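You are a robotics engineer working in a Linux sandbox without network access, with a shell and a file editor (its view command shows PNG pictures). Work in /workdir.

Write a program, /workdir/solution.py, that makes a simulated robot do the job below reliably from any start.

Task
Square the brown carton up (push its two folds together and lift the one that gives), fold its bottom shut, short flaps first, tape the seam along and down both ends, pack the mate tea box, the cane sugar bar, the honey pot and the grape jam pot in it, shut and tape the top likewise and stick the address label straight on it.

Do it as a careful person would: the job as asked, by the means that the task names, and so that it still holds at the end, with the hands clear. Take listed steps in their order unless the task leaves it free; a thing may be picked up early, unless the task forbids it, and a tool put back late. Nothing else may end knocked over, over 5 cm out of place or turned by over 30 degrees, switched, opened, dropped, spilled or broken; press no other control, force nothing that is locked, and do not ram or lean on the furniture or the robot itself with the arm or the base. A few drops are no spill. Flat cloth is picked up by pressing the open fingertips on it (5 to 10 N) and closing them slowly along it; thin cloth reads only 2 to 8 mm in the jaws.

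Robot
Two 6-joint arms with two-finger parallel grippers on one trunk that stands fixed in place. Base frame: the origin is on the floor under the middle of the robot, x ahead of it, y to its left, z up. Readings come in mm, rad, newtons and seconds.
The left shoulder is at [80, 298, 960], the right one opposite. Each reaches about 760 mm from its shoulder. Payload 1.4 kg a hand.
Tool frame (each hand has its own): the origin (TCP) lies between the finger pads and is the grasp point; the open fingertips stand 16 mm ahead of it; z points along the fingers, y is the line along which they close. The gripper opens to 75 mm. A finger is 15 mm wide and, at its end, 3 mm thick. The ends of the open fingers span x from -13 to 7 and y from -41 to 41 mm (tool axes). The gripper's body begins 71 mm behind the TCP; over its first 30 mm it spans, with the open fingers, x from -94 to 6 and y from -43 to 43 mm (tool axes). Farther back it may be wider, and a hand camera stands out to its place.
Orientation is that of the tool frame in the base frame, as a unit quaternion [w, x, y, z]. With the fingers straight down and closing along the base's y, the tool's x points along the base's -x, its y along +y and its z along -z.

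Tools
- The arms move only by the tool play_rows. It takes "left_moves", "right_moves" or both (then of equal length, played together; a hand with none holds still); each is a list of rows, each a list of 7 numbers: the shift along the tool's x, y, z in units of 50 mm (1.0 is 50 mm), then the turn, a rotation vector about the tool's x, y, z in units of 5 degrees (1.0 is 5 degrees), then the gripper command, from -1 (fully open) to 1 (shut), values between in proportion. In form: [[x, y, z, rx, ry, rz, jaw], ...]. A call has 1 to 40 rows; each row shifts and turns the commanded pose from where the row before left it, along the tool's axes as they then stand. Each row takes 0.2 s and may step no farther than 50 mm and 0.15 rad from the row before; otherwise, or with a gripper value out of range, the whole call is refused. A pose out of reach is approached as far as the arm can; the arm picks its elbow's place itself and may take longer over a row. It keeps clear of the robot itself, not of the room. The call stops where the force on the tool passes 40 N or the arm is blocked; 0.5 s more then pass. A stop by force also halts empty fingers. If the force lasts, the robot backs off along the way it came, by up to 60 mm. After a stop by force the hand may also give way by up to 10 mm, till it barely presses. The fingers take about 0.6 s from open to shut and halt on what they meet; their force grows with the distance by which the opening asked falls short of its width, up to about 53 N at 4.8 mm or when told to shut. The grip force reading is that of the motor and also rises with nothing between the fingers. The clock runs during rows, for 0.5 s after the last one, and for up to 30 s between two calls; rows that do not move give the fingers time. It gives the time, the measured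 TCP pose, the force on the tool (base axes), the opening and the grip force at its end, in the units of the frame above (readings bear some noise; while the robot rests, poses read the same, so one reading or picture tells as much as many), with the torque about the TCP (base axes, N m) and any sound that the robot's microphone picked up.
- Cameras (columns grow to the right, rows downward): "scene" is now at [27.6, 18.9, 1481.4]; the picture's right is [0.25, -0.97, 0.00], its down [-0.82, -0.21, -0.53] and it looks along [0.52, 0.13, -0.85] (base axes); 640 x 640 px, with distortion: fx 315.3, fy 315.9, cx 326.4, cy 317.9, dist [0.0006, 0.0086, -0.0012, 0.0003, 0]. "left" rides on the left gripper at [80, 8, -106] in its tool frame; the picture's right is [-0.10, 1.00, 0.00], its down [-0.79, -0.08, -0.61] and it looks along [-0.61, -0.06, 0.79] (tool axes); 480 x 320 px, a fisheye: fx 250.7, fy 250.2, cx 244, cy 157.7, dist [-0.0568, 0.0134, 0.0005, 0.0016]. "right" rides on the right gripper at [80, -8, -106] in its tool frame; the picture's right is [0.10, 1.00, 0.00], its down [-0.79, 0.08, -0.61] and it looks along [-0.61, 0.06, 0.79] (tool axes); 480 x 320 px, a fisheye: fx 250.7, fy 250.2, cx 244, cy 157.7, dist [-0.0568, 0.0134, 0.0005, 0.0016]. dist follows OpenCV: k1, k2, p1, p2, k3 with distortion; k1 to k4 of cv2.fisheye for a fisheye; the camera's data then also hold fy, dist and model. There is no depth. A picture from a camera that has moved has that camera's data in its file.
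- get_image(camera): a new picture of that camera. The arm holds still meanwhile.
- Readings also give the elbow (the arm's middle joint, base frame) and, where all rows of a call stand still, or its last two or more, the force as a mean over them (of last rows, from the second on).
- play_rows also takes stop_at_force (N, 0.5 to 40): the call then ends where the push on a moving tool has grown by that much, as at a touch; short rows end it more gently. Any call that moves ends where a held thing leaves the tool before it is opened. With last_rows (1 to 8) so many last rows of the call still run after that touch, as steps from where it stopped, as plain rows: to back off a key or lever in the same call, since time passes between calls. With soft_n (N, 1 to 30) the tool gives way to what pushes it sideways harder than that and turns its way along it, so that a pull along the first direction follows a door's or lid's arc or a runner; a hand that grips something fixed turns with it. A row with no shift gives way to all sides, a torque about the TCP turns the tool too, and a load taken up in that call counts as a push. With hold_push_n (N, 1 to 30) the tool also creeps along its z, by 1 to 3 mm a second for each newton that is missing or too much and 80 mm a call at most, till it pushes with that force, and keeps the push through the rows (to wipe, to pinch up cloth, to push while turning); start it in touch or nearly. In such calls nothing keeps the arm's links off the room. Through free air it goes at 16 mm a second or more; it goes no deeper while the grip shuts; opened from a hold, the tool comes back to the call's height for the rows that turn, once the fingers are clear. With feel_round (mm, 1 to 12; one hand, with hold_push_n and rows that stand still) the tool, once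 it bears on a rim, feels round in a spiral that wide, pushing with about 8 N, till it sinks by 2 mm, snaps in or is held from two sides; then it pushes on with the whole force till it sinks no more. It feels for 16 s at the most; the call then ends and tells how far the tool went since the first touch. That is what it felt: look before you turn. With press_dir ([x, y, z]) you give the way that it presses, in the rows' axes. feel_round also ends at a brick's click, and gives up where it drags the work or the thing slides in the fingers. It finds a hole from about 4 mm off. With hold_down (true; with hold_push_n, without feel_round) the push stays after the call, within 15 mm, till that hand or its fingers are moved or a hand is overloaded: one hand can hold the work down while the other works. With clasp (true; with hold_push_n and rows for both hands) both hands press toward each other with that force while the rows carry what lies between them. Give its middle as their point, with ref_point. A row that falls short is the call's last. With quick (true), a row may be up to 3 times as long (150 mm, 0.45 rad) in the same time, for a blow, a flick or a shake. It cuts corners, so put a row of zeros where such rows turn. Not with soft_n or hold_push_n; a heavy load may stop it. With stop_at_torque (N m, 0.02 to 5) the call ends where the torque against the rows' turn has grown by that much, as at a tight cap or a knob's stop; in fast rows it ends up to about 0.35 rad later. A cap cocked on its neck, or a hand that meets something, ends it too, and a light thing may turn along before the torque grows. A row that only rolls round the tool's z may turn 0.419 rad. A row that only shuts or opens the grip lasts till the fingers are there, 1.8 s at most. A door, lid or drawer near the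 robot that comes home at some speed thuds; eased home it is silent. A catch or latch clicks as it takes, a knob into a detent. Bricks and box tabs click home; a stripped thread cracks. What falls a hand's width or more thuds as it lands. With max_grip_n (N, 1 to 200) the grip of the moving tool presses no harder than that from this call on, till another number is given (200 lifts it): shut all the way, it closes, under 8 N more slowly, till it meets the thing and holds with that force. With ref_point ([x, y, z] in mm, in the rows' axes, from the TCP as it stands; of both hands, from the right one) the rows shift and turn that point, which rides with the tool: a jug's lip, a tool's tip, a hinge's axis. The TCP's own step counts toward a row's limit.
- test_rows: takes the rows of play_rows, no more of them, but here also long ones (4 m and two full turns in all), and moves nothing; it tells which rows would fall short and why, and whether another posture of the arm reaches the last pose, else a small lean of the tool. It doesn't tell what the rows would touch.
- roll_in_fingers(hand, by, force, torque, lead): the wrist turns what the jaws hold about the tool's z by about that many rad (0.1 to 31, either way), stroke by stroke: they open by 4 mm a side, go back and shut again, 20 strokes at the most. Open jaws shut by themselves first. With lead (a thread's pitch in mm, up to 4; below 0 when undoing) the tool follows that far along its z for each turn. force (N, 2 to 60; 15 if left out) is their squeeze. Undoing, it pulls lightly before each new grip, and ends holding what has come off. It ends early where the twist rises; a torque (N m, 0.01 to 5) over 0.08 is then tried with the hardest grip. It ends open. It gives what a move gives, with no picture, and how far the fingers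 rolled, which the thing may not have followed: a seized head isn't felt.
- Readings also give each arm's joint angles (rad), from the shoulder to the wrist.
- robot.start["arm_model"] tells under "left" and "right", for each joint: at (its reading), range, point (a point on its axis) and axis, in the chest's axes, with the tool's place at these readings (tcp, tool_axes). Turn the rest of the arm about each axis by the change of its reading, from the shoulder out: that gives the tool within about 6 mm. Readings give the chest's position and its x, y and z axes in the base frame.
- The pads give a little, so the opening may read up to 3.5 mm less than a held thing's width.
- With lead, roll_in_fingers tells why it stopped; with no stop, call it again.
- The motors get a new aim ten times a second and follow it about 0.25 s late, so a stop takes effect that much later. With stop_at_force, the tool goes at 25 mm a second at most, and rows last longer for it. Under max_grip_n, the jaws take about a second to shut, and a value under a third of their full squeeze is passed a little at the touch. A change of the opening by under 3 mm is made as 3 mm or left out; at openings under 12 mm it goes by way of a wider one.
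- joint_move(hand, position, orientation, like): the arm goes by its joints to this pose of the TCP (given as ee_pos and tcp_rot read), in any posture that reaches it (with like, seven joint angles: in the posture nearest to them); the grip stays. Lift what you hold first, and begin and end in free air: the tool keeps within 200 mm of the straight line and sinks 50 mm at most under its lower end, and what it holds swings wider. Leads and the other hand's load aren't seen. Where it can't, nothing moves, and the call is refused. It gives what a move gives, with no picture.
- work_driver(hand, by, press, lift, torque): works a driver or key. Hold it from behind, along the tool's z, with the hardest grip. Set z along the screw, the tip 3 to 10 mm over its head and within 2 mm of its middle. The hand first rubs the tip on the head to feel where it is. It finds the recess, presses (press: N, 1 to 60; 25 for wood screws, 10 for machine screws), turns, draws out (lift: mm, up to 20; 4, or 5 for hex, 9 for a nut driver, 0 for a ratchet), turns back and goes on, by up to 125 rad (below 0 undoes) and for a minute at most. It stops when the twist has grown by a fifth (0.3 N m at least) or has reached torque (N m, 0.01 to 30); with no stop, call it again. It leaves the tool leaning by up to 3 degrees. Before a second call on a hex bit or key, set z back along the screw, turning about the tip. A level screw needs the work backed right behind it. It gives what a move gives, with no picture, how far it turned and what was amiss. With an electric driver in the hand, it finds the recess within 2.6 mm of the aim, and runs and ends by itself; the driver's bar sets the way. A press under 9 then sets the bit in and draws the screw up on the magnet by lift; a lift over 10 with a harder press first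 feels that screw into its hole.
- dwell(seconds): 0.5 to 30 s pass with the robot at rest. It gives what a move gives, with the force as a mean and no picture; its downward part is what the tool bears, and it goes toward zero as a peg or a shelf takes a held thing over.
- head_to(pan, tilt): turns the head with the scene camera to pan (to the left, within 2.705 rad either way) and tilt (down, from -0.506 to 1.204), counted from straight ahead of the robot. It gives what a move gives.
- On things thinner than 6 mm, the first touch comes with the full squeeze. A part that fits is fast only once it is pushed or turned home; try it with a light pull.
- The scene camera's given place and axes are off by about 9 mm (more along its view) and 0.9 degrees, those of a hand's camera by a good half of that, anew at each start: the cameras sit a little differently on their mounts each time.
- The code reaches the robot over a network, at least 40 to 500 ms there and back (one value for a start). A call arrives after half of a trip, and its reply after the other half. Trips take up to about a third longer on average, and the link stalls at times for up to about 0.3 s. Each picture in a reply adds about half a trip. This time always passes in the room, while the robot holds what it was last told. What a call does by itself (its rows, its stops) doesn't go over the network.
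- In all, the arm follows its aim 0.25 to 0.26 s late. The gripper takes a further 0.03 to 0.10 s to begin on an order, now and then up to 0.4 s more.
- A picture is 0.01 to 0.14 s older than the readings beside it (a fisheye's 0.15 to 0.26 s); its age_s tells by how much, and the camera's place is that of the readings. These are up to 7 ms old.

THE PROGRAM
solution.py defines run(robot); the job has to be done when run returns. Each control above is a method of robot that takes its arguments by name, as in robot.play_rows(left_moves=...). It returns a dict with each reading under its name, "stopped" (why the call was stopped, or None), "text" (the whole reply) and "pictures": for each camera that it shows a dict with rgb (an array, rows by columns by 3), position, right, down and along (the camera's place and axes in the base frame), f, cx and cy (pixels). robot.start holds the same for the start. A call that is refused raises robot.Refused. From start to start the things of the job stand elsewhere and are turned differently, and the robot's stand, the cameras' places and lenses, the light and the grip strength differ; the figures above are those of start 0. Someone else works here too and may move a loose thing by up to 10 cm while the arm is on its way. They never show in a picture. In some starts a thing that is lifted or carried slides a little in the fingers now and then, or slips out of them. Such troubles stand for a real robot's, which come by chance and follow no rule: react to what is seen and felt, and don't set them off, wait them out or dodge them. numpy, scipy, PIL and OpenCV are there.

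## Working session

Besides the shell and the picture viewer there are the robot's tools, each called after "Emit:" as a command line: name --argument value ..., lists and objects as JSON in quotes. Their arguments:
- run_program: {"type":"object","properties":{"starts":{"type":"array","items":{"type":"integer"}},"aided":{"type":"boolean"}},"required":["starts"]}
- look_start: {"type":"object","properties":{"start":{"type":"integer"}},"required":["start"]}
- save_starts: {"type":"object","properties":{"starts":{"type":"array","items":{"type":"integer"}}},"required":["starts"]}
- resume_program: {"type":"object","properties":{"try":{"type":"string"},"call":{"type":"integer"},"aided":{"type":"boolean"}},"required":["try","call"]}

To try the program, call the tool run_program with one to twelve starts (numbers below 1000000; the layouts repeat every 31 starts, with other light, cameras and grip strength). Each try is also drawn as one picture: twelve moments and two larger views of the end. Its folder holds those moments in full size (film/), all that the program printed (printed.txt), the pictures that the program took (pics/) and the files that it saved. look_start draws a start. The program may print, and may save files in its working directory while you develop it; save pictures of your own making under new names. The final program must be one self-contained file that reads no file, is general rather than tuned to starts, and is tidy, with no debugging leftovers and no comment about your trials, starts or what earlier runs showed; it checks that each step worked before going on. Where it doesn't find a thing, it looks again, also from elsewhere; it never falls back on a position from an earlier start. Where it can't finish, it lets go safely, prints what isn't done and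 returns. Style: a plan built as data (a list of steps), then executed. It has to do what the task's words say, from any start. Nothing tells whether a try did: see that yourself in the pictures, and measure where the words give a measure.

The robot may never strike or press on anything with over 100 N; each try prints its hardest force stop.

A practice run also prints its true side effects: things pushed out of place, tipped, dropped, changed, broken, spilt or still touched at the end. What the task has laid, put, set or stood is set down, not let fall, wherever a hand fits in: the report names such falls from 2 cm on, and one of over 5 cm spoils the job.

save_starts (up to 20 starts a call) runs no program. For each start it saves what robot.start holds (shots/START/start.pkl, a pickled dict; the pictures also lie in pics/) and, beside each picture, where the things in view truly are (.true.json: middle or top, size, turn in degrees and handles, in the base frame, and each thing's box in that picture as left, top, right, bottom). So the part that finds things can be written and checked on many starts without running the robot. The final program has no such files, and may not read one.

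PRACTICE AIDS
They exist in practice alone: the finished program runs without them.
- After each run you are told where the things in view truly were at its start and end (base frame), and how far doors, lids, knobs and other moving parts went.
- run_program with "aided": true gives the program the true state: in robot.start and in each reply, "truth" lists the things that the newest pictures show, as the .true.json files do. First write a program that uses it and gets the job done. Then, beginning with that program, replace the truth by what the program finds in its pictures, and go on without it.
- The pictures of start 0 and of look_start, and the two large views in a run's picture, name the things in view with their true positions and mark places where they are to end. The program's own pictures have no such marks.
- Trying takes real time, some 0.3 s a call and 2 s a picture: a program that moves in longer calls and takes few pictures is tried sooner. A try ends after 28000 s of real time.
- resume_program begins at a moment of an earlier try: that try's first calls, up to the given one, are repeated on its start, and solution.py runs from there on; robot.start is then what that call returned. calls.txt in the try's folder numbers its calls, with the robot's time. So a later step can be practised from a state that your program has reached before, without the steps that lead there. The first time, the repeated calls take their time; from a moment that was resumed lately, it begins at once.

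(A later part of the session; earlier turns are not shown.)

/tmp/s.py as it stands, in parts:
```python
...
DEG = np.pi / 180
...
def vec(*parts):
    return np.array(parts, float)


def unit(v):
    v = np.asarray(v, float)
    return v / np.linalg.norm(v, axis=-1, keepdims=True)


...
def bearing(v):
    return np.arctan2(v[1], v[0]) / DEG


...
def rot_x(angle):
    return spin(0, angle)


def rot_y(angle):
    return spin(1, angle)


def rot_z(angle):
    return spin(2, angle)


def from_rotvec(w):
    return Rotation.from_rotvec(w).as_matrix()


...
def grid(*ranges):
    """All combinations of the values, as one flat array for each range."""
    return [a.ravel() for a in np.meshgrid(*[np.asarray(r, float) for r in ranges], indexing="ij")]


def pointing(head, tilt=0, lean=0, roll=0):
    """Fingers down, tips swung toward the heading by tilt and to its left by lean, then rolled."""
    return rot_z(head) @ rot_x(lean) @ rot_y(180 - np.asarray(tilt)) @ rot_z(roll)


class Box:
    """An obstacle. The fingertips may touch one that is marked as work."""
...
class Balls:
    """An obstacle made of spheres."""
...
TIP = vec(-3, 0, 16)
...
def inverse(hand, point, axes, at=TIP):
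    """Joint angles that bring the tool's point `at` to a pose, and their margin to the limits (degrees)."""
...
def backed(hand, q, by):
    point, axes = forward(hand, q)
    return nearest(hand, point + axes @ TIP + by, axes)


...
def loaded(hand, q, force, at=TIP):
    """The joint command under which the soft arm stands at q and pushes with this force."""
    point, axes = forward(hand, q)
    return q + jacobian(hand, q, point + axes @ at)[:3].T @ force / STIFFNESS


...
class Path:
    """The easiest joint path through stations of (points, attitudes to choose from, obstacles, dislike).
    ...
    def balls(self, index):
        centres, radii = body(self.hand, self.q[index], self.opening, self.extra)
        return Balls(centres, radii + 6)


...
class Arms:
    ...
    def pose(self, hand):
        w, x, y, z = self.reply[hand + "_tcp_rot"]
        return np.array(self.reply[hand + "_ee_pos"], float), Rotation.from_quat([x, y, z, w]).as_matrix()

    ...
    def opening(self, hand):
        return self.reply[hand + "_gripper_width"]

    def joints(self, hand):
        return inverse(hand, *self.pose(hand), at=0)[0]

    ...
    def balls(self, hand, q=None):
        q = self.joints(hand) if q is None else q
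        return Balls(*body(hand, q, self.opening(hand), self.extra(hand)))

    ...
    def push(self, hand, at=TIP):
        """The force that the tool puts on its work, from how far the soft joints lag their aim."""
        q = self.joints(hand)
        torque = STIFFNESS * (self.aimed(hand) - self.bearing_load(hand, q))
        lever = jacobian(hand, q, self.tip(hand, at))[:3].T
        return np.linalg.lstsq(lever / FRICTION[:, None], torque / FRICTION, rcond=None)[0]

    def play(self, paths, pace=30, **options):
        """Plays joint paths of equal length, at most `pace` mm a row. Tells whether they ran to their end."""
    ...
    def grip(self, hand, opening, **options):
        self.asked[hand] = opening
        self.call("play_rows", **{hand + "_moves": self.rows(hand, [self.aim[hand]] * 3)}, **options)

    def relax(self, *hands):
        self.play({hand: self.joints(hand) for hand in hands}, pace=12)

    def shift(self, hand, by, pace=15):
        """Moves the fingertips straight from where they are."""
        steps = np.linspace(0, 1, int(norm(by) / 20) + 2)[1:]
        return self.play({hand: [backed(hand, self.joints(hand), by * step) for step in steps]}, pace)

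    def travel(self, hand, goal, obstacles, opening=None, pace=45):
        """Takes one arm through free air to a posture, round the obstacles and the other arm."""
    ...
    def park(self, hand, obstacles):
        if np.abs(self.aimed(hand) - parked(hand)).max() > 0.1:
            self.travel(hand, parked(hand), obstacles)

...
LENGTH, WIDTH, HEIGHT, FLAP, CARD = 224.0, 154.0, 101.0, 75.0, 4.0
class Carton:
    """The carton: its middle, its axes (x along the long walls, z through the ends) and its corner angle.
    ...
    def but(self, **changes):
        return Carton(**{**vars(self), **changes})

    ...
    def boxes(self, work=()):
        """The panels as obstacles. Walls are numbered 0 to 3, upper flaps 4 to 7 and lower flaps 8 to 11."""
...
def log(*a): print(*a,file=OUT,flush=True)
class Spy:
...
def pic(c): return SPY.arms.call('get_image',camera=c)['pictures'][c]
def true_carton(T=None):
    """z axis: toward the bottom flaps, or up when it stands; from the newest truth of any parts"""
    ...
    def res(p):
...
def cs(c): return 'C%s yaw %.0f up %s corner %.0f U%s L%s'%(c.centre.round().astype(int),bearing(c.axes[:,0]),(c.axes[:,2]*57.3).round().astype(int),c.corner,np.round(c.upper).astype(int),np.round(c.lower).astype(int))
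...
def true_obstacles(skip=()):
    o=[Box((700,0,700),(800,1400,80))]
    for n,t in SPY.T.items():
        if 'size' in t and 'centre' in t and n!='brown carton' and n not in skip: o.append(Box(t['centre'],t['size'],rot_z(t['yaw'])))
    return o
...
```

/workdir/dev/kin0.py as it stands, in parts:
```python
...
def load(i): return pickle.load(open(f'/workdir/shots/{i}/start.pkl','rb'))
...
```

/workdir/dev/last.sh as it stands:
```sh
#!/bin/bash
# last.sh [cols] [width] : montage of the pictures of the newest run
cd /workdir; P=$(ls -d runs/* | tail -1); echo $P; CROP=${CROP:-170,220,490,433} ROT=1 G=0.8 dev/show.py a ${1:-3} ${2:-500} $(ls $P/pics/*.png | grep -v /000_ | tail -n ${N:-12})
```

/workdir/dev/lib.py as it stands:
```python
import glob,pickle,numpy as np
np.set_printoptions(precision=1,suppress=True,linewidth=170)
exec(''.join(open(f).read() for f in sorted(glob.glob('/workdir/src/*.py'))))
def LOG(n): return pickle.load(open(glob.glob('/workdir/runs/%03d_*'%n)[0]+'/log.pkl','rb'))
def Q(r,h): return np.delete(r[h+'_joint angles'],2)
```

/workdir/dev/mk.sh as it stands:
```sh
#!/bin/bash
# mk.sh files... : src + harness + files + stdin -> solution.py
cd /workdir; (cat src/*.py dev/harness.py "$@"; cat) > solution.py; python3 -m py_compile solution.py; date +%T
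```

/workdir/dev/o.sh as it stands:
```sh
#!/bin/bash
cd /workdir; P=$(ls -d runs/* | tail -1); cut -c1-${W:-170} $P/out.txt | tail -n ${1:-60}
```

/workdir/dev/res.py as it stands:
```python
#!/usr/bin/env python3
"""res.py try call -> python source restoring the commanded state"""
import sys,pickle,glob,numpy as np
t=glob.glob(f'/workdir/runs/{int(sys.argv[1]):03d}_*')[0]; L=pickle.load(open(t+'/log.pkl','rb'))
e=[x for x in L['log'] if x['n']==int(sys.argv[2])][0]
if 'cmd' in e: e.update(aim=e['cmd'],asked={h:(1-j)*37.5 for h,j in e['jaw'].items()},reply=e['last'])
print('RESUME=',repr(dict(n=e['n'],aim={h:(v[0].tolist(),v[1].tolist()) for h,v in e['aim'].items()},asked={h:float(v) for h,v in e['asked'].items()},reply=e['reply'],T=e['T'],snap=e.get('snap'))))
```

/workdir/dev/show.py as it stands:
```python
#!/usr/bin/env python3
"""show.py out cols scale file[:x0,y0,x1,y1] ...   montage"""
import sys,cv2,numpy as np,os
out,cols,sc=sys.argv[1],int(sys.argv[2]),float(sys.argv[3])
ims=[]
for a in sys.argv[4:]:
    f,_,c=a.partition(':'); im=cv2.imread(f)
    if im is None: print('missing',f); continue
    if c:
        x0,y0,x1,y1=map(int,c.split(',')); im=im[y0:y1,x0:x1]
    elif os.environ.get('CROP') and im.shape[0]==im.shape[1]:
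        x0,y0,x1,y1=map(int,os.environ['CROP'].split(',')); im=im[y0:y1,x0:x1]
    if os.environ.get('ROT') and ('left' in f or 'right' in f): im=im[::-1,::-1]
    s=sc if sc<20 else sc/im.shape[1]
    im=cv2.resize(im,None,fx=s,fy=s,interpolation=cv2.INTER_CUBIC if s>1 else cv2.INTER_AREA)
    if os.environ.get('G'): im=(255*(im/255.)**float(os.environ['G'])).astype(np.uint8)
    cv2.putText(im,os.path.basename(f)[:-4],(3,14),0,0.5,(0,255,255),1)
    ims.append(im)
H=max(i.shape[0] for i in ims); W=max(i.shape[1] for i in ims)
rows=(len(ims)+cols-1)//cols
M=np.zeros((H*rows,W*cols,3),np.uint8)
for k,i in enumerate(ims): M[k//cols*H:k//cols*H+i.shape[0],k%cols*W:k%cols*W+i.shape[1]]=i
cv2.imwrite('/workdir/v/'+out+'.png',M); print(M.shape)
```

View /workdir/v/a.png

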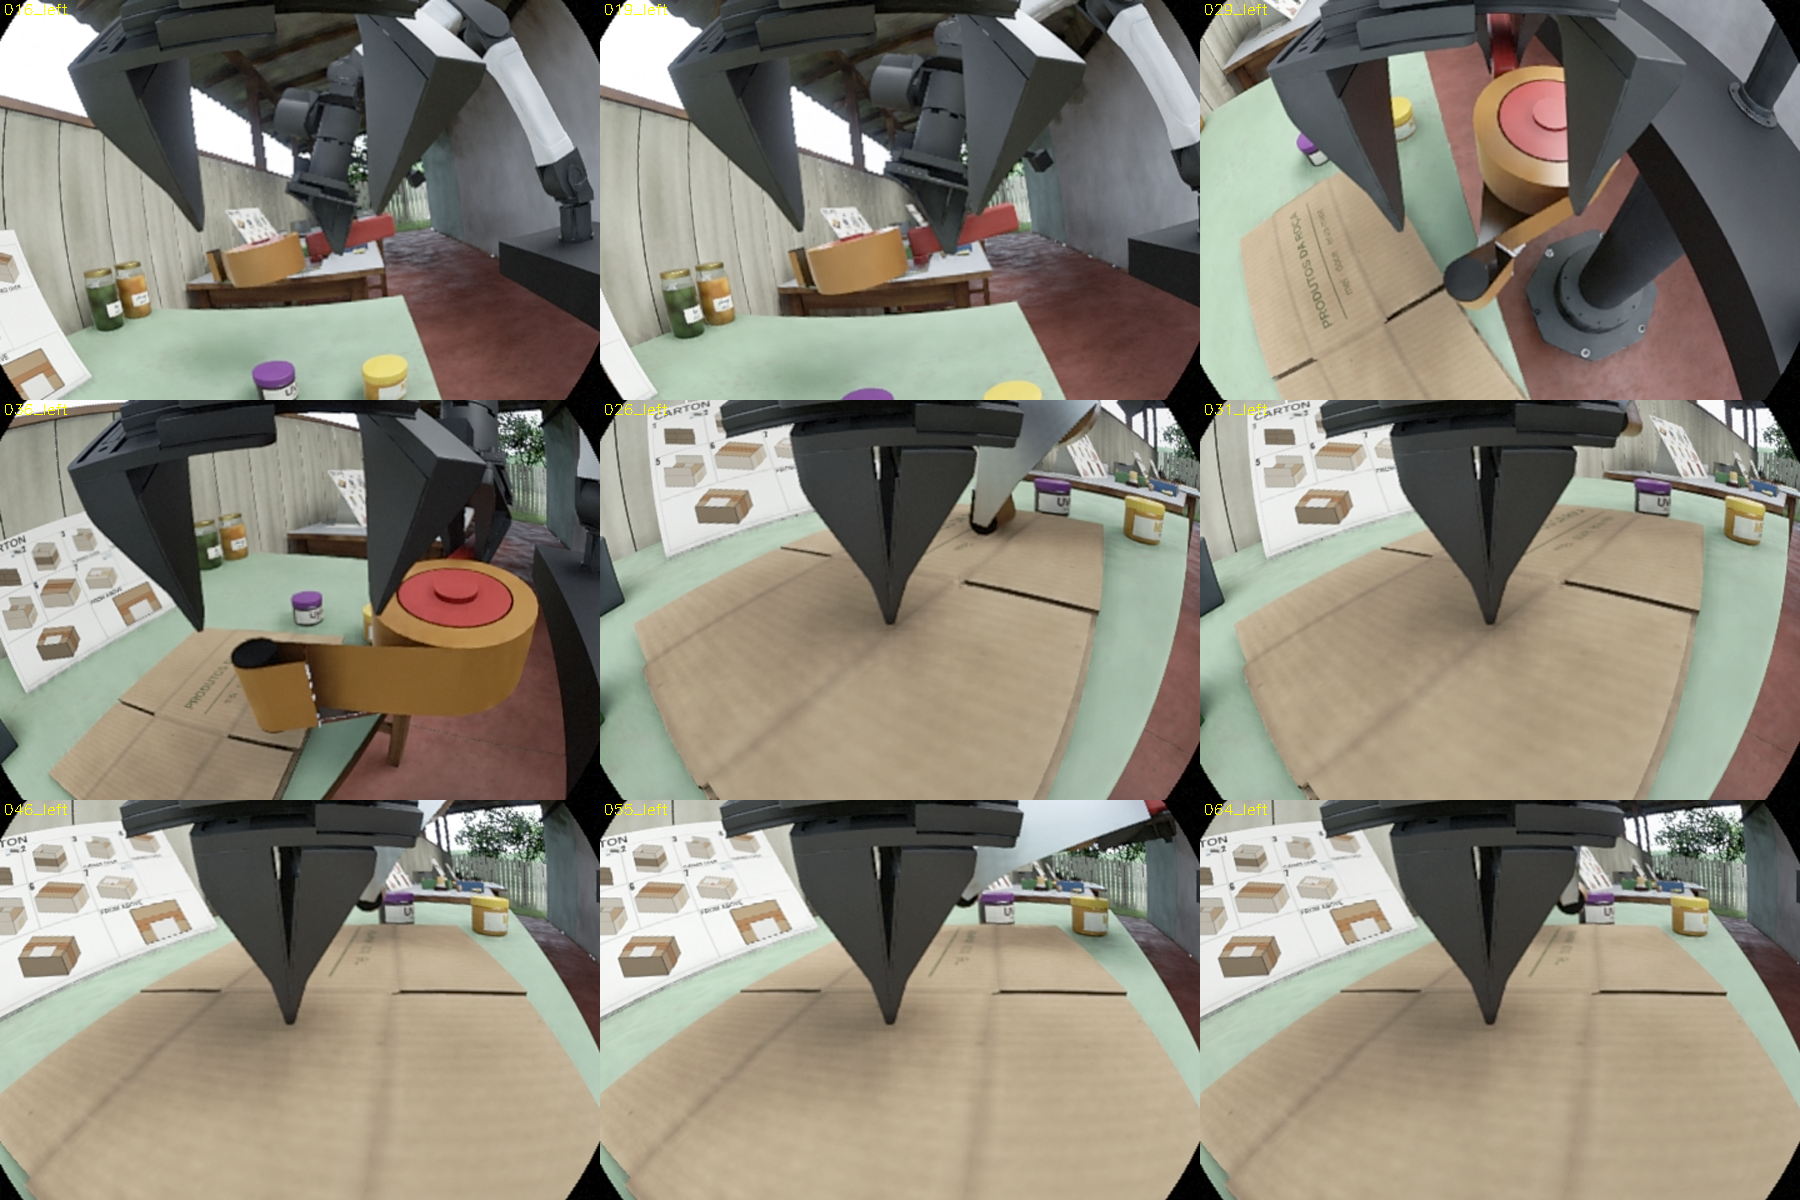

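```bash
cd /workdir; cat > dev/ex_gun.py <<'E'
GUN_BALLS=np.array([(-115+30*np.cos(t),55+30*np.sin(t),z,24) for t in np.arange(6)*np.pi/3 for z in (-6,6)]+[(x,24.5,0,16) for x in (-285,-260,-235,-210,-185)]+[(-50,18,z,14) for z in (-14,14)],float)
class Held:
    """tip at `point`, tool attitude `axes`, both in the thing's frame"""
    def __init__(s,point,axes,balls=GUN_BALLS,weight=4.6,centre=vec(-128,45,0)):
        s.axes=axes; s.at=s.tool(point,vec(0,0,0)); s.balls=np.c_[s.tool(point,balls[:,:3]),balls[:,3]]; s.weight=weight; s.centre=s.tool(point,centre)
    def tool(s,point,p): return (p-point)@s.axes+TIP
def gun_axes(head,al,lean=0): return rot_z(head)@rot_x(lean)@rot_y(al)@rot_x(90)
def grip_of(rev,tilt,x=-201,side=1): return Held(vec(x,24.5,-16*side),rot_x(90-90*side)@pointing(0,tilt,0,180*rev))
def stroke(c,down=50):
    L=LENGTH/2+2; top=HEIGHT/2+CARD; r=12
    return [(L+r,top-down,(86,92)),(L+r,top-4,(80,86,92)),(L+r*.7,top+r*.7,(60,70,80,90)),(L-10,top+r,(50,60,70,80)),(L/2,top+r,(30,45,60,70)),(0,top+r,(20,30,45,60,70)),(-L/2,top+r,(20,30,45,60)),(-L+5,top+r,(20,30,40,50)),(-L-r,top-4,(10,20,30,40)),(-L-r,top-down,(10,20,30,40)),(-L-r,top-down,(65,))]
def stroke_path(h,g,c,o,e=1):
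    v=c.axes[:,0]*e; hd=bearing(v)
    return Path(h,[(c.centre+v*x+Z*z,gun_axes(hd,np.array(al))@g.axes,o,0) for x,z,al in stroke(c)],22,at=g.at,extra=g.balls,stride=50)
E
cat > dev/t2.py <<'E'
exec(open('/workdir/dev/lib.py').read()); exec(open('/workdir/dev/ex_gun.py').read())
TABLE=[Box((700,0,700),(800,1400,80))]
import itertools
for h,rev,side in (('right',0,1),('right',1,1),('left',0,-1),('left',1,-1),('left',0,1),('left',1,1)):
  for tilt in (-20,0,20,40,55):
    g=grip_of(rev,tilt,side=side); res={}
    for yaw in range(-180,180,15):
        n=0
        for x,y in itertools.product((400,450,500,550),(-120,-60,0,60,120)):
            ok=True
            for z in (866,795):
                c=Carton((x,y,z),rot_z(yaw))
                v=c.axes[:,0]; m=min(inverse(h,c.centre+v*a+Z*b,gun_axes(yaw,np.array(al))@g.axes,g.at)[1].max() for a,b,al in stroke(c))
                ok&=m>4
            n+=ok
        if n: res[yaw]=int(n)
    print(h,'rev',rev,'side',side,'tilt',tilt,res)
E
time python3 dev/t2.py
```

```text
right rev 0 side 1 tilt -20 {}
right rev 0 side 1 tilt 0 {}
right rev 0 side 1 tilt 20 {}
right rev 0 side 1 tilt 40 {}
right rev 0 side 1 tilt 55 {}
right rev 1 side 1 tilt -20 {-60: 2, -45: 3, -30: 1}
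right rev 1 side 1 tilt 0 {-105: 1, -90: 6, -75: 11, -60: 16, -45: 20, -30: 14, -15: 6}
right rev 1 side 1 tilt 20 {-75: 4, -60: 11, -45: 16, -30: 14, -15: 7}
right rev 1 side 1 tilt 40 {-60: 2, -45: 4, -30: 5}
right rev 1 side 1 tilt 55 {}
left rev 0 side -1 tilt -20 {}
left rev 0 side -1 tilt 0 {}
left rev 0 side -1 tilt 20 {}
left rev 0 side -1 tilt 40 {}
left rev 0 side -1 tilt 55 {}
left rev 1 side -1 tilt -20 {30: 1, 45: 3, 60: 2}
left rev 1 side -1 tilt 0 {15: 6, 30: 14, 45: 20, 60: 16, 75: 11, 90: 6, 105: 1}
left rev 1 side -1 tilt 20 {15: 7, 30: 14, 45: 16, 60: 11, 75: 4}
left rev 1 side -1 tilt 40 {30: 5, 45: 4, 60: 2}
left rev 1 side -1 tilt 55 {}
left rev 0 side 1 tilt -20 {}
left rev 0 side 1 tilt 0 {}
left rev 0 side 1 tilt 20 {}
left rev 0 side 1 tilt 40 {}
left rev 0 side 1 tilt 55 {}
left rev 1 side 1 tilt -20 {-135: 2, -120: 2}
left rev 1 side 1 tilt 0 {-150: 10, -135: 16, -120: 20, -105: 17, -90: 7}
left rev 1 side 1 tilt 20 {-135: 8, -120: 16, -105: 15, -90: 10, -75: 5}
left rev 1 side 1 tilt 40 {-120: 2, -105: 6, -90: 3, -75: 1}
left rev 1 side 1 tilt 55 {}
real	0m48.012s
user	0m47.268s
sys	0m0.137s
```

```bash
cd /workdir; cat >> dev/ex_gun.py <<'E'
def true_gun():
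    t=SPY.T['red tape gun']; R=rot_z(t['yaw']); return np.array(t['centre'])+R@vec(143,-45.5,0),R
def gq(g,p,R,h='right'): return inverse(h,p,R@g.axes,g.at)
def take_gun(a,g,p,R,o):
    q=gq(g,p,R)[0]; a.travel('right',backed('right',q,Z*70),o,60); a.play({'right':[backed('right',q,Z*30),q]},12); a.grip('right',0); a.load['right']=g
    log('gun width',a.opening('right'))
def drop_gun(a):
    a.load['right']=None; a.relax('right'); a.grip('right',60); a.shift('right',Z*70)
def swung(p,R,by):
    hub=p+R@vec(-115,55,0); return hub+rot_z(by)@(p-hub),rot_z(by)@R
def gun_now(a,g): 
    P,A=a.pose('right'); return P+A@g.at,A@g.axes.T
def gun_log(a,g,say=''):
    p,R=gun_now(a,g); t=SPY.T['red tape gun']; log('#%d'%SPY.n,say,'roller',p.round(),'al %.0f lean %.0f'%(-np.arcsin(R[2,0])/DEG,np.arcsin(R[2,2])/DEG),'F',a.push('right',g.at),'w',a.opening('right'),'truth-model',(np.array(t['centre'])-p-R@vec(-143,45.5,0)).round() if t['n']==SPY.n else '')
E
dev/res.py 47 194 > dev/_r.py; dev/mk.sh dev/_r.py dev/ex_gun.py <<'E'
def main(a):
    o=true_obstacles(['red tape gun']); c=true_carton(); o+=c.boxes(); p,R=true_gun()
    nat,rev=grip_of(0,15,-205),grip_of(1,10,-192)
    by=next(b for b in range(0,90,5) if gq(rev,*swung(p,R,b))[1]>8); log('swing',by,gq(nat,p,R)[1],gq(nat,*swung(p,R,by))[1])
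    gb=lambda p,R:[Balls(p+GUN_BALLS[:,:3]@R.T,GUN_BALLS[:,3])]
    take_gun(a,nat,p,R,o+gb(p,R))
    W=[swung(p+Z*z,R,b) for z,b in ((15,0),(15,by/2),(15,by))]; a.play({'right':[gq(nat,*w)[0] for w in W]},12); pic('scene'); gun_log(a,nat,'up')
    a.play({'right':gq(nat,*swung(p-Z*2,R,by))[0]},8); drop_gun(a); pic('scene'); p1,R1=true_gun(); log(p1-swung(p,R,by)[0],bearing(R1[:,0]))
    if a.reply['time_s']<500: p1,R1=swung(p,R,by)
    take_gun(a,rev,p1,R1,o+gb(p1,R1)); a.play({'right':[gq(rev,p1+Z*z,R1)[0] for z in (40,100)]},12); pic('scene'); gun_log(a,rev,'rev')
    P=stroke_path('right',rev,c.but(upper=[90]*4),o[:-12]+c.but(upper=[90]*4).boxes()); log(P.strain,P.picks)
E
dev/fake.py 5
```

```text
07:15:19
swing 30 54.88928600243986 25.642477656392884
gun width 0.0
[ -9.8 -65.3   0. ] 2.0
gun width 0.0
2.0409390485030974 [1, 0, 1, 1, 2, 3, 3, 3, 3, 3, 0]
```

Emit:
resume_program --try "047_start5" --call 194 --aided true

```text
start 5: the program ran to its end; ended at 596 s after 15 calls; force stops 0; side effects: farm gun is still touched; picture: runs/048_start5/film.png
truly, at the start (base frame, mm): brown carton middle [423.0, -1.0, 742.0], turned -76.0 degrees; mate tea box middle [645.0, 262.0, 761.0], turned -159.0 degrees; brown carton inside top [380.0, -11.0, 818.0], turned -76.0 degrees; cane sugar bar middle [397.0, 318.0, 758.0], turned 39.0 degrees; honey pot middle [362.0, -393.0, 763.0], turned 47.0 degrees; grape jam pot middle [581.0, -316.0, 763.0], turned 133.0 degrees; address label middle [689.0, 104.0, 815.0], turned -81.0 degrees; red tape gun middle [504.0, -516.0, 769.0], turned 2.0 degrees; brown carton right bottom flap middle [385.0, -201.0, 744.0], turned to -0.0 degrees (shut 90.0, open 0.0); brown carton back bottom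 flap middle [373.0, -167.0, 751.0], turned to 0.0 degrees (shut 90.0, open 0.0); brown carton right wall middle [468.0, -180.0, 744.0], turned to 2.0 degrees (shut 90.0, open 0.0)
truly, at the end (base frame, mm): brown carton middle [390.0, -62.0, 866.0], turned -54.0 degrees; mate tea box middle [645.0, 262.0, 761.0], turned -159.0 degrees; cane sugar bar middle [397.0, 318.0, 758.0], turned 39.0 degrees; honey pot middle [362.0, -393.0, 763.0], turned 47.0 degrees; grape jam pot middle [581.0, -316.0, 763.0], turned 133.0 degrees; address label middle [689.0, 104.0, 815.0], turned -81.0 degrees; red tape gun middle [513.0, -528.0, 858.0], turned 42.0 degrees; brown carton left wall middle [386.0, 72.0, 866.0], turned to 88.8 degrees (shut 90.0, open 0.0); brown carton left bottom flap middle [408.0, 41.0, 915.0], turned to 88.0 degrees (shut 90.0, open 0.0)
truly, parts that move: brown carton right bottom flap turns from 90 (shut) to 0 (open) degrees: -0 at the start, -0 to 90 on the way, 87 at the end; brown carton back bottom flap turns from 90 (shut) to 0 (open) degrees: 0 at the start, 0 to 69.6 on the way, 37.6 at the end; brown carton right wall turns from 90 (shut) to 0 (open) degrees: 2 at the start, 2 to 90 on the way, 88.8 at the end; brown carton left bottom flap turns from 90 (shut) to 0 (open) degrees: 84.5 at the start, 84.5 to 90 on the way, 88 at the end; brown carton left wall turns from 90 (shut) to 0 (open) degrees: 87.4 at the start, 87.4 to 90 on the way, 88.8 at the end; brown carton front bottom flap turns from 90 (shut) to 0 (open) degrees: 0.4 at the start, 0.4 to 90.3 on the way, 52.6 at the end; brown carton back wall turns from 90 (shut) to 0 (open) degrees: 92.6 at the start, 90 to 92.6 on the way, 91.2 at the end; brown carton left top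 flap turns from 90 (shut) to 0 (open) degrees: -0 at the start, -0 to -0 on the way, -0 at the end
```

```bash
cd /workdir; dev/o.sh; N=3 CROP=300,170,620,470 dev/last.sh 3 450
```

```text
swing 30 54.88928600243986 25.642477656392884
gun width 22.0
#199 up roller [ 659. -491.  787.] al 0 lean 90 F [-0.2  0.1  0.3] w 21.6 truth-model [-0.  0. -7.]
[ 1.3 10.   0. ] 37.0
gun width 22.0
#209 rev roller [ 661. -481.  863.] al 0 lean 89 F [-0.4 -0.4  0.4] w 21.6 truth-model [-7.  3. -6.]
2.0409390485030974 [1, 0, 1, 1, 2, 3, 3, 3, 3, 3, 0]
runs/048_start5
(422, 1350, 3)
```

View /workdir/v/a.png

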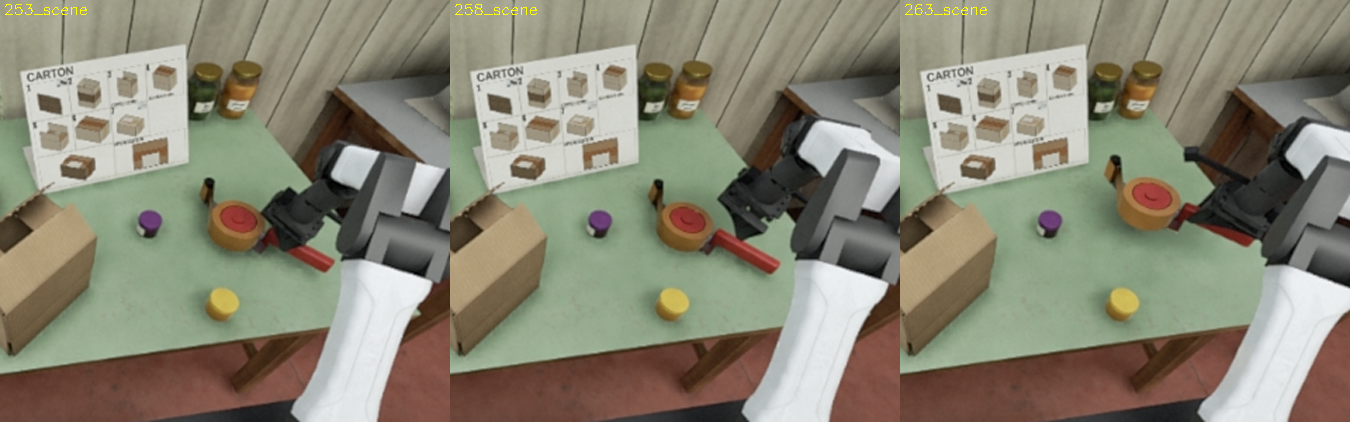

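```bash
cd /workdir; cat >> dev/ex_gun.py <<'E'
def hold_path(c,o,x=-80,h='left'):
    tl,ln,ro=grid((10,20,30,40),(0,),(0,180)); A=pointing(bearing(c.axes[:,0]),tl,ln,ro); top=c.centre+Z*(HEIGHT/2+CARD)+c.axes[:,0]*x
    p=Path(h,[(top+Z*z,A,o,abs(tl-30)/30) for z in (80,45,20,2)],75,rigid=True); log('hold',p.strain,p.picks[0]); return p
def gun_q(g,c,x,z,al,f=vec(0,0,0),y=0):
    q,m=inverse('right',c.centre+c.axes[:,0]*x+c.axes[:,1]*y+Z*z,gun_axes(bearing(c.axes[:,0]),al)@g.axes,g.at)
    assert m>2,(x,z,al,m); return loaded('right',q,c.axes@f,g.at)
def gsee(a,g,c,say=''):
    pic('scene'); p,R=gun_now(a,g); t=SPY.T['red tape gun']; cc=true_carton()
    log('#%d'%SPY.n,say,'rol',((p-cc.centre)@cc.axes).round(),'al %.0f'%(-np.arcsin(R[2,0])/DEG),'F',a.push('right',g.at)@c.axes,'w %.0f'%a.opening('right'),'t-m',((np.array(t['centre'])-p-R@vec(-143,45.5,0))@c.axes).round(),cs(cc),[k for k in SPY.T if 'tape' in k and 'gun' not in k])
E
dev/res.py 48 209 > dev/_r.py; dev/mk.sh dev/_r.py dev/ex_gun.py <<'E'
def main(a):
    o=true_obstacles(['red tape gun']); c=true_carton(); g=a.load['right']=grip_of(1,10,-192); L=114; top=54.5
    hp=hold_path(c,o); a.travel('left',hp.q[0],o+c.boxes(),75); a.play({'left':hp.q[1:]},10); a.play({'left':loaded('left',hp.q[-1],-Z*14)},6)
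    pic('scene'); pic('left'); c=true_carton(); log(cs(c),a.push('left'))
    c=Carton(c.centre,rot_z(bearing(c.axes[:,0])),[90]*4); o+=c.boxes()
    G=lambda *x,**k:gun_q(g,c,*x,**k)
    a.travel('right',G(L+60,top-45,88),o); gsee(a,g,c,'before')
    a.play({'right':G(L+12,top-45,88)},8); gsee(a,g,c,'touch')
    a.play({'right':G(L+12,top-45,88,-X*4),'left':loaded('left',hp.q[-1],-Z*14+c.axes[:,0]*3)},5); gsee(a,g,c,'press')
    a.play({'right':G(L+12,top-5,86,-X*4)},5); gsee(a,g,c,'up'); pic('left')
    a.play({'right':[G(L+8,top+8,80,-X*3-Z*3),G(L-10,top+12,75,-Z*6)],'left':[loaded('left',hp.q[-1],-Z*14+c.axes[:,0]*2)]*2},5); gsee(a,g,c,'over')
    a.play({'right':G(40,top+12,75,-Z*8)},5); gsee(a,g,c,'top'); pic('left')
E
dev/fake.py 5
```

```text
07:20:03
hold 0.0 4
C[453 -18 867] yaw -54 up [ 0  0 57] corner 89 U[87 88 38 53] L[0 0 6 1] [-0.  0.  0.]
```

Emit:
resume_program --try "048_start5" --call 209 --aided true

```text
start 5: the program ran to its end; ended at 636 s after 19 calls; force stops 0; side effects: farm carton back bottom is still touched; farm carton front bottom is still touched; farm gun is still touched; picture: runs/049_start5/film.png
truly, at the start (base frame, mm): brown carton middle [423.0, -1.0, 742.0], turned -76.0 degrees; mate tea box middle [645.0, 262.0, 761.0], turned -159.0 degrees; brown carton inside top [380.0, -11.0, 818.0], turned -76.0 degrees; cane sugar bar middle [397.0, 318.0, 758.0], turned 39.0 degrees; honey pot middle [362.0, -393.0, 763.0], turned 47.0 degrees; grape jam pot middle [581.0, -316.0, 763.0], turned 133.0 degrees; address label middle [689.0, 104.0, 815.0], turned -81.0 degrees; red tape gun middle [504.0, -516.0, 769.0], turned 2.0 degrees; brown carton right bottom flap middle [385.0, -201.0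, 744.0], turned to -0.0 degrees (shut 90.0, open 0.0); brown carton back bottom flap middle [373.0, -167.0, 751.0], turned to 0.0 degrees (shut 90.0, open 0.0); brown carton right wall middle [468.0, -180.0, 744.0], turned to 2.0 degrees (shut 90.0, open 0.0)
truly, at the end (base frame, mm): brown carton middle [376.0, -62.0, 867.0], turned -58.0 degrees; mate tea box middle [645.0, 262.0, 761.0], turned -159.0 degrees; brown carton inside top [442.0, -22.0, 912.0], turned -58.0 degrees; cane sugar bar middle [397.0, 318.0, 758.0], turned 39.0 degrees; honey pot middle [362.0, -393.0, 763.0], turned 47.0 degrees; address label middle [689.0, 104.0, 815.0], turned -81.0 degrees; brown carton left bottom flap middle [403.0, 43.0, 914.0], turned to 89.5 degrees (shut 90.0, open 0.0); red tape gun middle [482.0, -117.0, 1040.0], turned -80.0 degrees; brown carton left wall middle [382.0, 75.0, 866.0], turned to 91.2 degrees (shut 90.0, open 0.0); brown carton back bottom flap middle [473.0, 1.0, 920.0], turned to 86.2 degrees (shut 90.0, open 0.0); brown carton front bottom flap middle [409.0, -42.0, 920.0], turned to 86.9 degrees (shut 90.0, open 0.0); brown carton back wall middle [506.0, 21.0, 867.0], turned to 88.8 degrees (shut 90.0, open 0.0); brown carton right bottom flap middle [479.0, -84.0, 915.0], turned to 89.6 degrees (shut 90.0, open 0.0); brown carton left top flap middle [383.0, 74.0, 781.0], turned to -0.0 degrees (shut 90.0, open 0.0); brown carton back top flap middle [506.0, 20.0, 778.0], turned to 0.3 degrees (shut 90.0, open 0.0); brown carton front top flap middle [377.0, -63.0, 778.0], turned to 0.9 degrees (shut 90.0, open 0.0)
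truly, parts that move: brown carton right bottom flap turns from 90 (shut) to 0 (open) degrees: -0 at the start, -0 to 89.6 on the way, 89.6 at the end; brown carton back bottom flap turns from 90 (shut) to 0 (open) degrees: 0 at the start, 0 to 86.2 on the way, 86.2 at the end; brown carton right wall turns from 90 (shut) to 0 (open) degrees: 2 at the start, 2 to 88.8 on the way, 88.8 at the end; brown carton left wall turns from 90 (shut) to 0 (open) degrees: 88.8 at the start, 88.8 to 91.2 on the way, 91.2 at the end; brown carton left bottom flap turns from 90 (shut) to 0 (open) degrees: 88 at the start, 88 to 89.5 on the way, 89.5 at the end; brown carton front bottom flap turns from 90 (shut) to 0 (open) degrees: 52.6 at the start, 52.6 to 86.9 on the way, 86.9 at the end; brown carton right top flap turns from 90 (shut) to 0 (open) degrees: -0 at the start, -0 to -0 on the way, -0 at the end; brown carton back wall turns from 90 (shut) to 0 (open) degrees: 91.2 at the start, 88.8 to 91.2 on the way, 88.8 at the end
```

```bash
cd /workdir; W=230 dev/o.sh; N=10 CROP=190,170,510,420 dev/last.sh 4 440
```

```text
hold 0.0 4
C[452 -20 866] yaw -53 up [ 0  0 57] corner 89 U[89 89 75 81] L[0 0 0 1] [ -0.8  -0.1 -14.5]
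#216 before rol [174.   3.  10.] al 89 F [ 0.3 -0.4 -0.1] w 22 t-m [-2. -1. 15.] C[452 -20 866] yaw -53 up [ 0  0 57] corner 89 U[89 89 76 81] L[0 0 0 1] []
#218 touch rol [128.   1.  10.] al 88 F [ 0.1  0.1 -0.2] w 22 t-m [-5. -1. 15.] C[452 -20 866] yaw -53 up [ 0  0 57] corner 89 U[89 89 76 81] L[0 0 0 1] []
#220 press rol [116.  -0.   8.] al 90 F [-3.2 -0.6  0.1] w 22 t-m [-1. -1. 15.] C[452 -20 866] yaw -53 up [ 0  0 57] corner 89 U[89 90 85 86] L[0 0 0 1] []
#222 up rol [110.  -1.  45.] al 88 F [-2.8 -0.9  0.4] w 22 t-m [-1. -1. 15.] C[452 -20 866] yaw -53 up [ 0  0 57] corner 89 U[89 90 85 86] L[0 0 0 1] []
#225 over rol [119. -29.  29.] al 73 F [-2.1 -1.2 -1.5] w 22 t-m [-5. -2. 13.] C[451 -20 866] yaw -54 up [ 0  0 57] corner 90 U[90 90 86 87] L[0 0 0 1] []
#227 top rol [119. -49.  10.] al 64 F [-7.1 -0.6 -0.6] w 22 t-m [-4.  1. 17.] C[441 -21 867] yaw -59 up [ 0  0 57] corner 91 U[90 90 86 87] L[0 0 0 1] []
runs/049_start5
(1032, 1760, 3)
```

View /workdir/v/a.png

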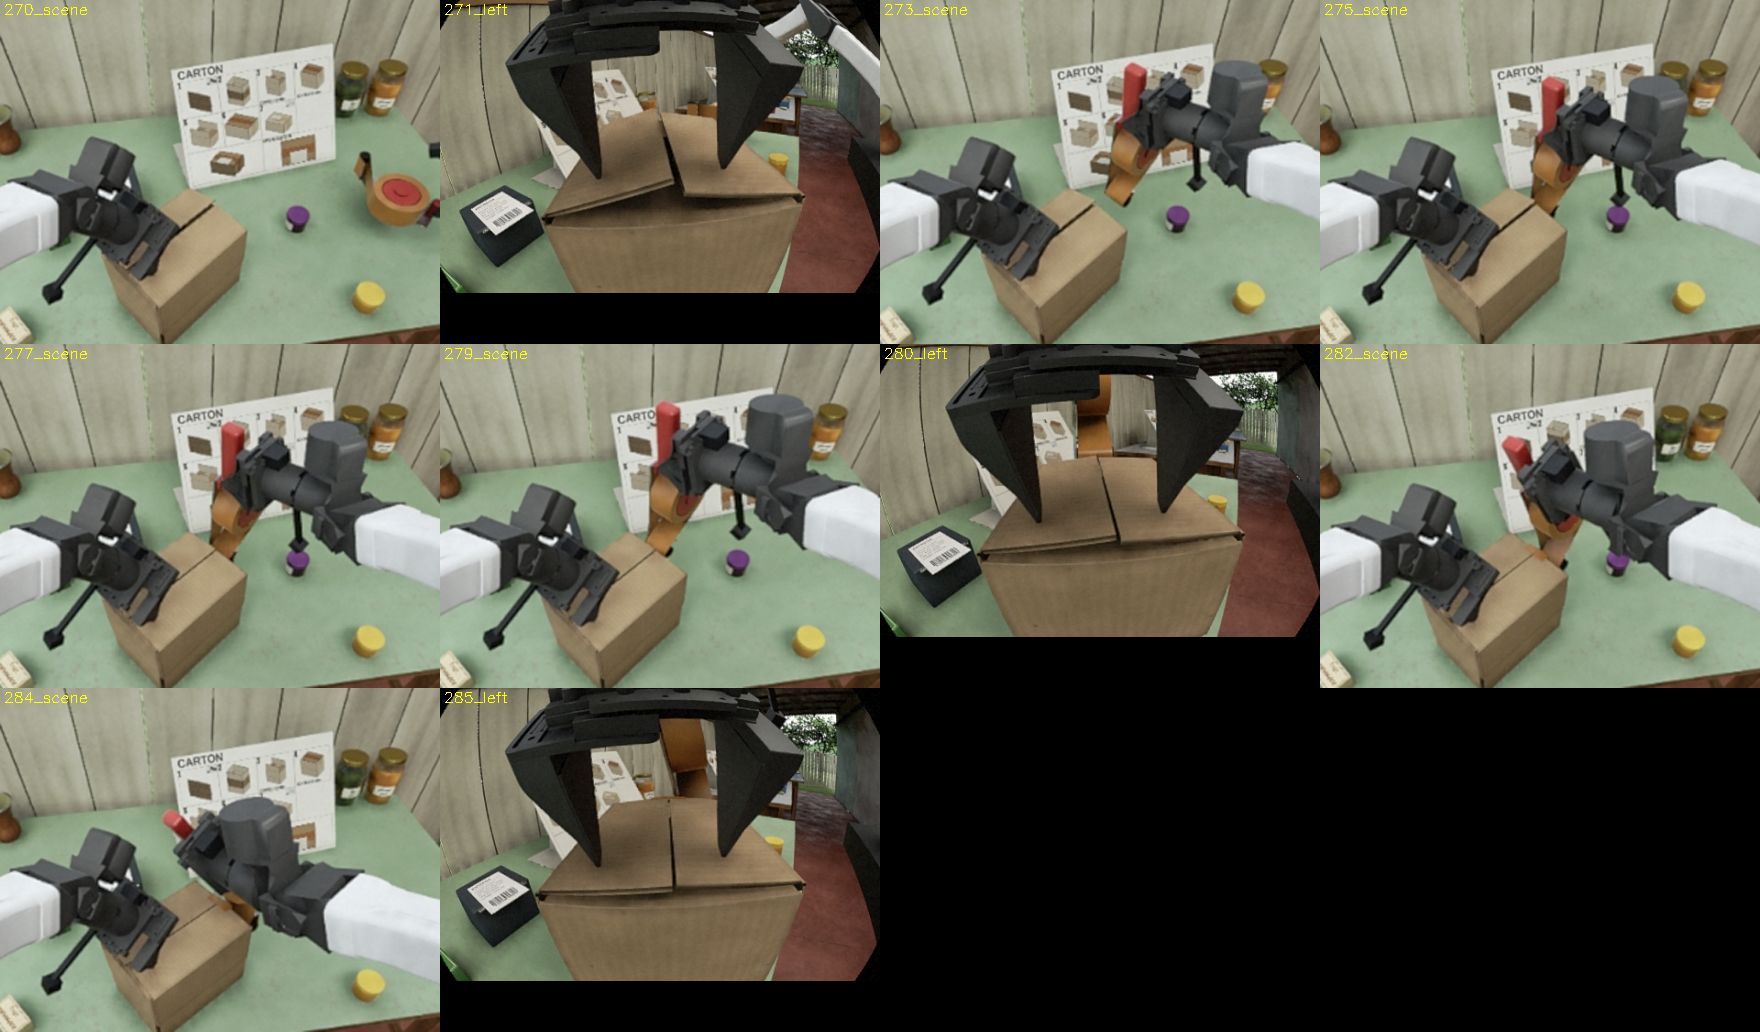

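```bash
cd /workdir; P=runs/049_start5/pics; G=0.8 dev/show.py a 3 560 $P/279_scene.png:290,260,400,370 $P/282_scene.png:290,260,400,370 $P/284_scene.png:290,260,400,370; python3 - <<'E'
exec(open('/workdir/dev/lib.py').read())
L=LOG(49)
for e in L['log'][-14:]:
    r=e['reply']; print(e['n'],e['name'],[ (k,v) for k,v in r.items() if k not in LOG(48)['log'][0]['reply']], r['right_ft_force'])
E
```

```text
(560, 1680, 3)
215 play_rows [] [-2.3, -0.8, -4.1]
216 get_image [] [-2.3, -0.8, -4.1]
217 play_rows [] [4.4, 0.4, -2.1]
218 get_image [] [4.4, 0.4, -2.1]
219 play_rows [("left joints allow a turn about the tool's z of", [1.745, -2.443])] [3.7, -2.2, -3.8]
220 get_image [("left joints allow a turn about the tool's z of", [1.745, -2.443])] [3.7, -2.2, -3.8]
221 play_rows [('heard', 'rip')] [2.7, -2.1, -5.5]
222 get_image [('heard', 'rip')] [2.7, -2.1, -5.5]
223 get_image [('heard', 'rip')] [2.7, -2.1, -5.5]
224 play_rows [("left joints allow a turn about the tool's z of", [1.745, -2.443]), ('heard', 'rip')] [3.1, -2.6, -3.6]
225 get_image [("left joints allow a turn about the tool's z of", [1.745, -2.443]), ('heard', 'rip')] [3.1, -2.6, -3.6]
226 play_rows [('heard', 'snap')] [2.8, -6.3, -3.9]
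227 get_image [('heard', 'snap')] [2.8, -6.3, -3.9]
228 get_image [('heard', 'snap')] [2.8, -6.3, -3.9]
```

View /workdir/v/a.png

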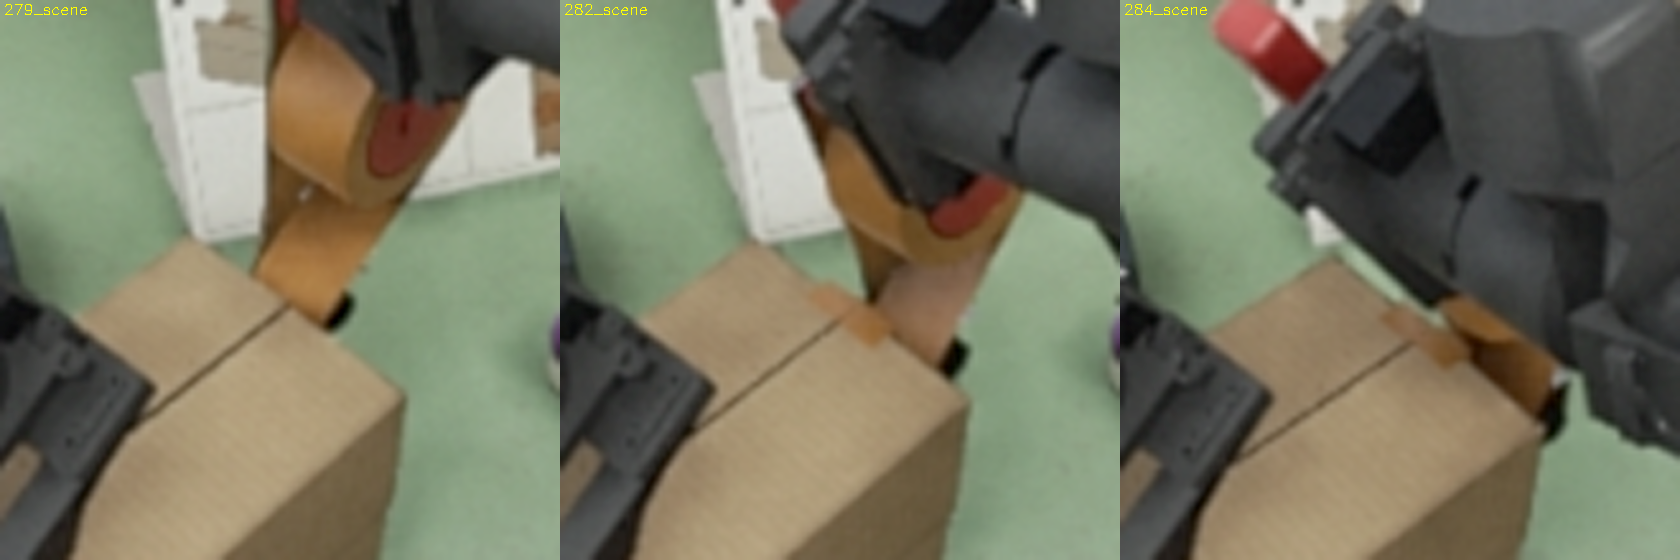

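```bash
cd /workdir
cat >> dev/ex_gun.py <<'E'
def true_roller():
    t=SPY.T['red tape gun']; return np.array(t['centre']),np.array(t['handles'][0])
def calibrate(a,g):
    pic('scene'); p,R=gun_now(a,g); c,h=true_roller(); d=unit(c-h); m=unit(R@vec(92,21,0)); Rc=from_rotvec(np.cross(m,d))@R
    pc=c+Rc@vec(143,-45.5,0); return pc-p
class Stroke:
    def __init__(s,a,g,c,off): s.a,s.g,s.c,s.off=a,g,c,off
    def now(s): p,R=gun_now(s.a,s.g); return (p+s.off-s.c.centre)@s.c.axes
    def q(s,x,z,al,f=vec(0,0,0),y=0):
        o=s.off@s.c.axes; return gun_q(s.g,s.c,x-o[0],z-o[2],al,f,y-o[1])
    def go(s,way,say='',left=None,pace=6,look=False):
        a=s.a; P={'right':[s.q(*w) for w in way]}
        if left is not None: P['left']=[left]*len(way)
        a.play(P,pace); heard=a.reply.get('heard','')
        if look: pic('scene')
        log('#%d'%SPY.n,say,s.now().round(),'F',a.push('right',s.g.at)@s.c.axes,heard,cs(true_carton()) if look else '')
E
dev/res.py 49 216 > dev/_r.py; dev/mk.sh dev/_r.py dev/ex_gun.py <<'E'
def main(a):
    o=true_obstacles(['red tape gun']); c=true_carton(); g=a.load['right']=grip_of(1,10,-192); L=114; top=54.5
    c=Carton(c.centre,rot_z(bearing(c.axes[:,0])),[90]*4); ql=a.joints('left'); v=c.axes[:,0]
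    S=Stroke(a,g,c,calibrate(a,g)); log(S.off@c.axes)
    hold=lambda f:loaded('left',ql,-Z*16+v*f)
    S.go([(L+25,top-45,88),(L+6,top-45,88)],'touch'); x=S.now()[0]
    S.go([(x,top-45,88,-X*3)],'press',hold(3)); x=S.now()[0]
    S.go([(x,top-10,86,-X*3)],'up',hold(3),look=True)
    S.go([(x,top+5,84,-X*1),(x-4,top+20,82)],'above',hold(1)); pic('left')
    S.go([(L-10,top+20,78),(L-12,top+6,75)],'down',hold(1)); z=S.now()[2]
    S.go([(L-12,z,75,-Z*6)],'press',hold(1),look=True); z=S.now()[2]
    for x in (80,55,30): S.go([(x,z,75,-Z*8-X*1.5)],'top',hold(1)); z=S.now()[2]
    pic('left'); a.relax('left'); a.shift('left',Z*60-v*40); a.park('left',o+c.boxes()); pic('scene'); log(cs(true_carton()))
    for x,al in ((0,65),(-35,55),(-70,45),(-100,35)): S.go([(x,z,al,-Z*8-X*1.5)],'top',look=al==35); z=S.now()[2]
E
dev/fake.py 5
```

```text
07:25:35
[ 6.8  3.9 13.2]
C[452 -20 866] yaw -53 up [ 0  0 57] corner 89 U[89 89 76 81] L[0 0 0 1]
```

Emit:
resume_program --try "049_start5" --call 216 --aided true

```text
start 5: the program ran to its end; ended at 663 s after 23 calls; force stops 0; side effects: farm gun is still touched; picture: runs/050_start5/film.png
truly, at the start (base frame, mm): brown carton middle [423.0, -1.0, 742.0], turned -76.0 degrees; mate tea box middle [645.0, 262.0, 761.0], turned -159.0 degrees; brown carton inside top [380.0, -11.0, 818.0], turned -76.0 degrees; cane sugar bar middle [397.0, 318.0, 758.0], turned 39.0 degrees; honey pot middle [362.0, -393.0, 763.0], turned 47.0 degrees; grape jam pot middle [581.0, -316.0, 763.0], turned 133.0 degrees; address label middle [689.0, 104.0, 815.0], turned -81.0 degrees; red tape gun middle [504.0, -516.0, 769.0], turned 2.0 degrees; brown carton right bottom flap middle [385.0, -201.0,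 744.0], turned to -0.0 degrees (shut 90.0, open 0.0); brown carton back bottom flap middle [373.0, -167.0, 751.0], turned to 0.0 degrees (shut 90.0, open 0.0); brown carton right wall middle [468.0, -180.0, 744.0], turned to 2.0 degrees (shut 90.0, open 0.0)
truly, at the end (base frame, mm): brown carton middle [380.0, -52.0, 879.0], turned -53.0 degrees; mate tea box middle [645.0, 262.0, 761.0], turned -159.0 degrees; brown carton inside top [438.0, -1.0, 923.0], turned -53.0 degrees; cane sugar bar middle [397.0, 318.0, 758.0], turned 39.0 degrees; honey pot middle [362.0, -393.0, 763.0], turned 47.0 degrees; grape jam pot middle [581.0, -316.0, 763.0], turned 133.0 degrees; address label middle [689.0, 104.0, 815.0], turned -81.0 degrees; red tape gun middle [313.0, 152.0, 1047.0], turned -49.0 degrees; brown carton left bottom flap middle [395.0, 57.0, 916.0], turned to 90.0 degrees (shut 90.0, open 0.0); brown carton left wall middle [376.0, 83.0, 865.0], turned to 89.3 degrees (shut 90.0, open 0.0); brown carton front bottom flap middle [407.0, -24.0, 929.0], turned to 90.3 degrees (shut 90.0, open 0.0); brown carton back bottom flap middle [470.0, 21.0, 929.0], turned to 90.1 degrees (shut 90.0, open 0.0); brown carton left top flap middle [382.0, 74.0, 781.0], turned to -0.0 degrees (shut 90.0, open 0.0); brown carton back wall middle [504.0, 39.0, 879.0], turned to 90.7 degrees (shut 90.0, open 0.0); brown carton right bottom flap middle [483.0, -60.0, 934.0], turned to 90.0 degrees (shut 90.0, open 0.0); brown carton front top flap middle [387.0, -60.0, 791.0], turned to 0.9 degrees (shut 90.0, open 0.0)
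truly, parts that move: brown carton right bottom flap turns from 90 (shut) to 0 (open) degrees: -0 at the start, -0 to 90 on the way, 90 at the end; brown carton back bottom flap turns from 90 (shut) to 0 (open) degrees: 0 at the start, 0 to 90.3 on the way, 90.1 at the end; brown carton right wall turns from 90 (shut) to 0 (open) degrees: 2 at the start, 2 to 2 on the way, 2 at the end; brown carton left wall turns from 90 (shut) to 0 (open) degrees: 88.8 at the start, 88.8 to 89.3 on the way, 89.3 at the end; brown carton left bottom flap turns from 90 (shut) to 0 (open) degrees: 88 at the start, 88 to 90 on the way, 90 at the end; brown carton front bottom flap turns from 90 (shut) to 0 (open) degrees: 52.6 at the start, 52.6 to 90.3 on the way, 90.3 at the end; brown carton back wall turns from 90 (shut) to 0 (open) degrees: 91.2 at the start, 90.6 to 91.2 on the way, 90.7 at the end; brown carton left top flap turns from 90 (shut) to 0 (open) degrees: -0 at the start, -0 to -0 on the way, -0 at the end
```

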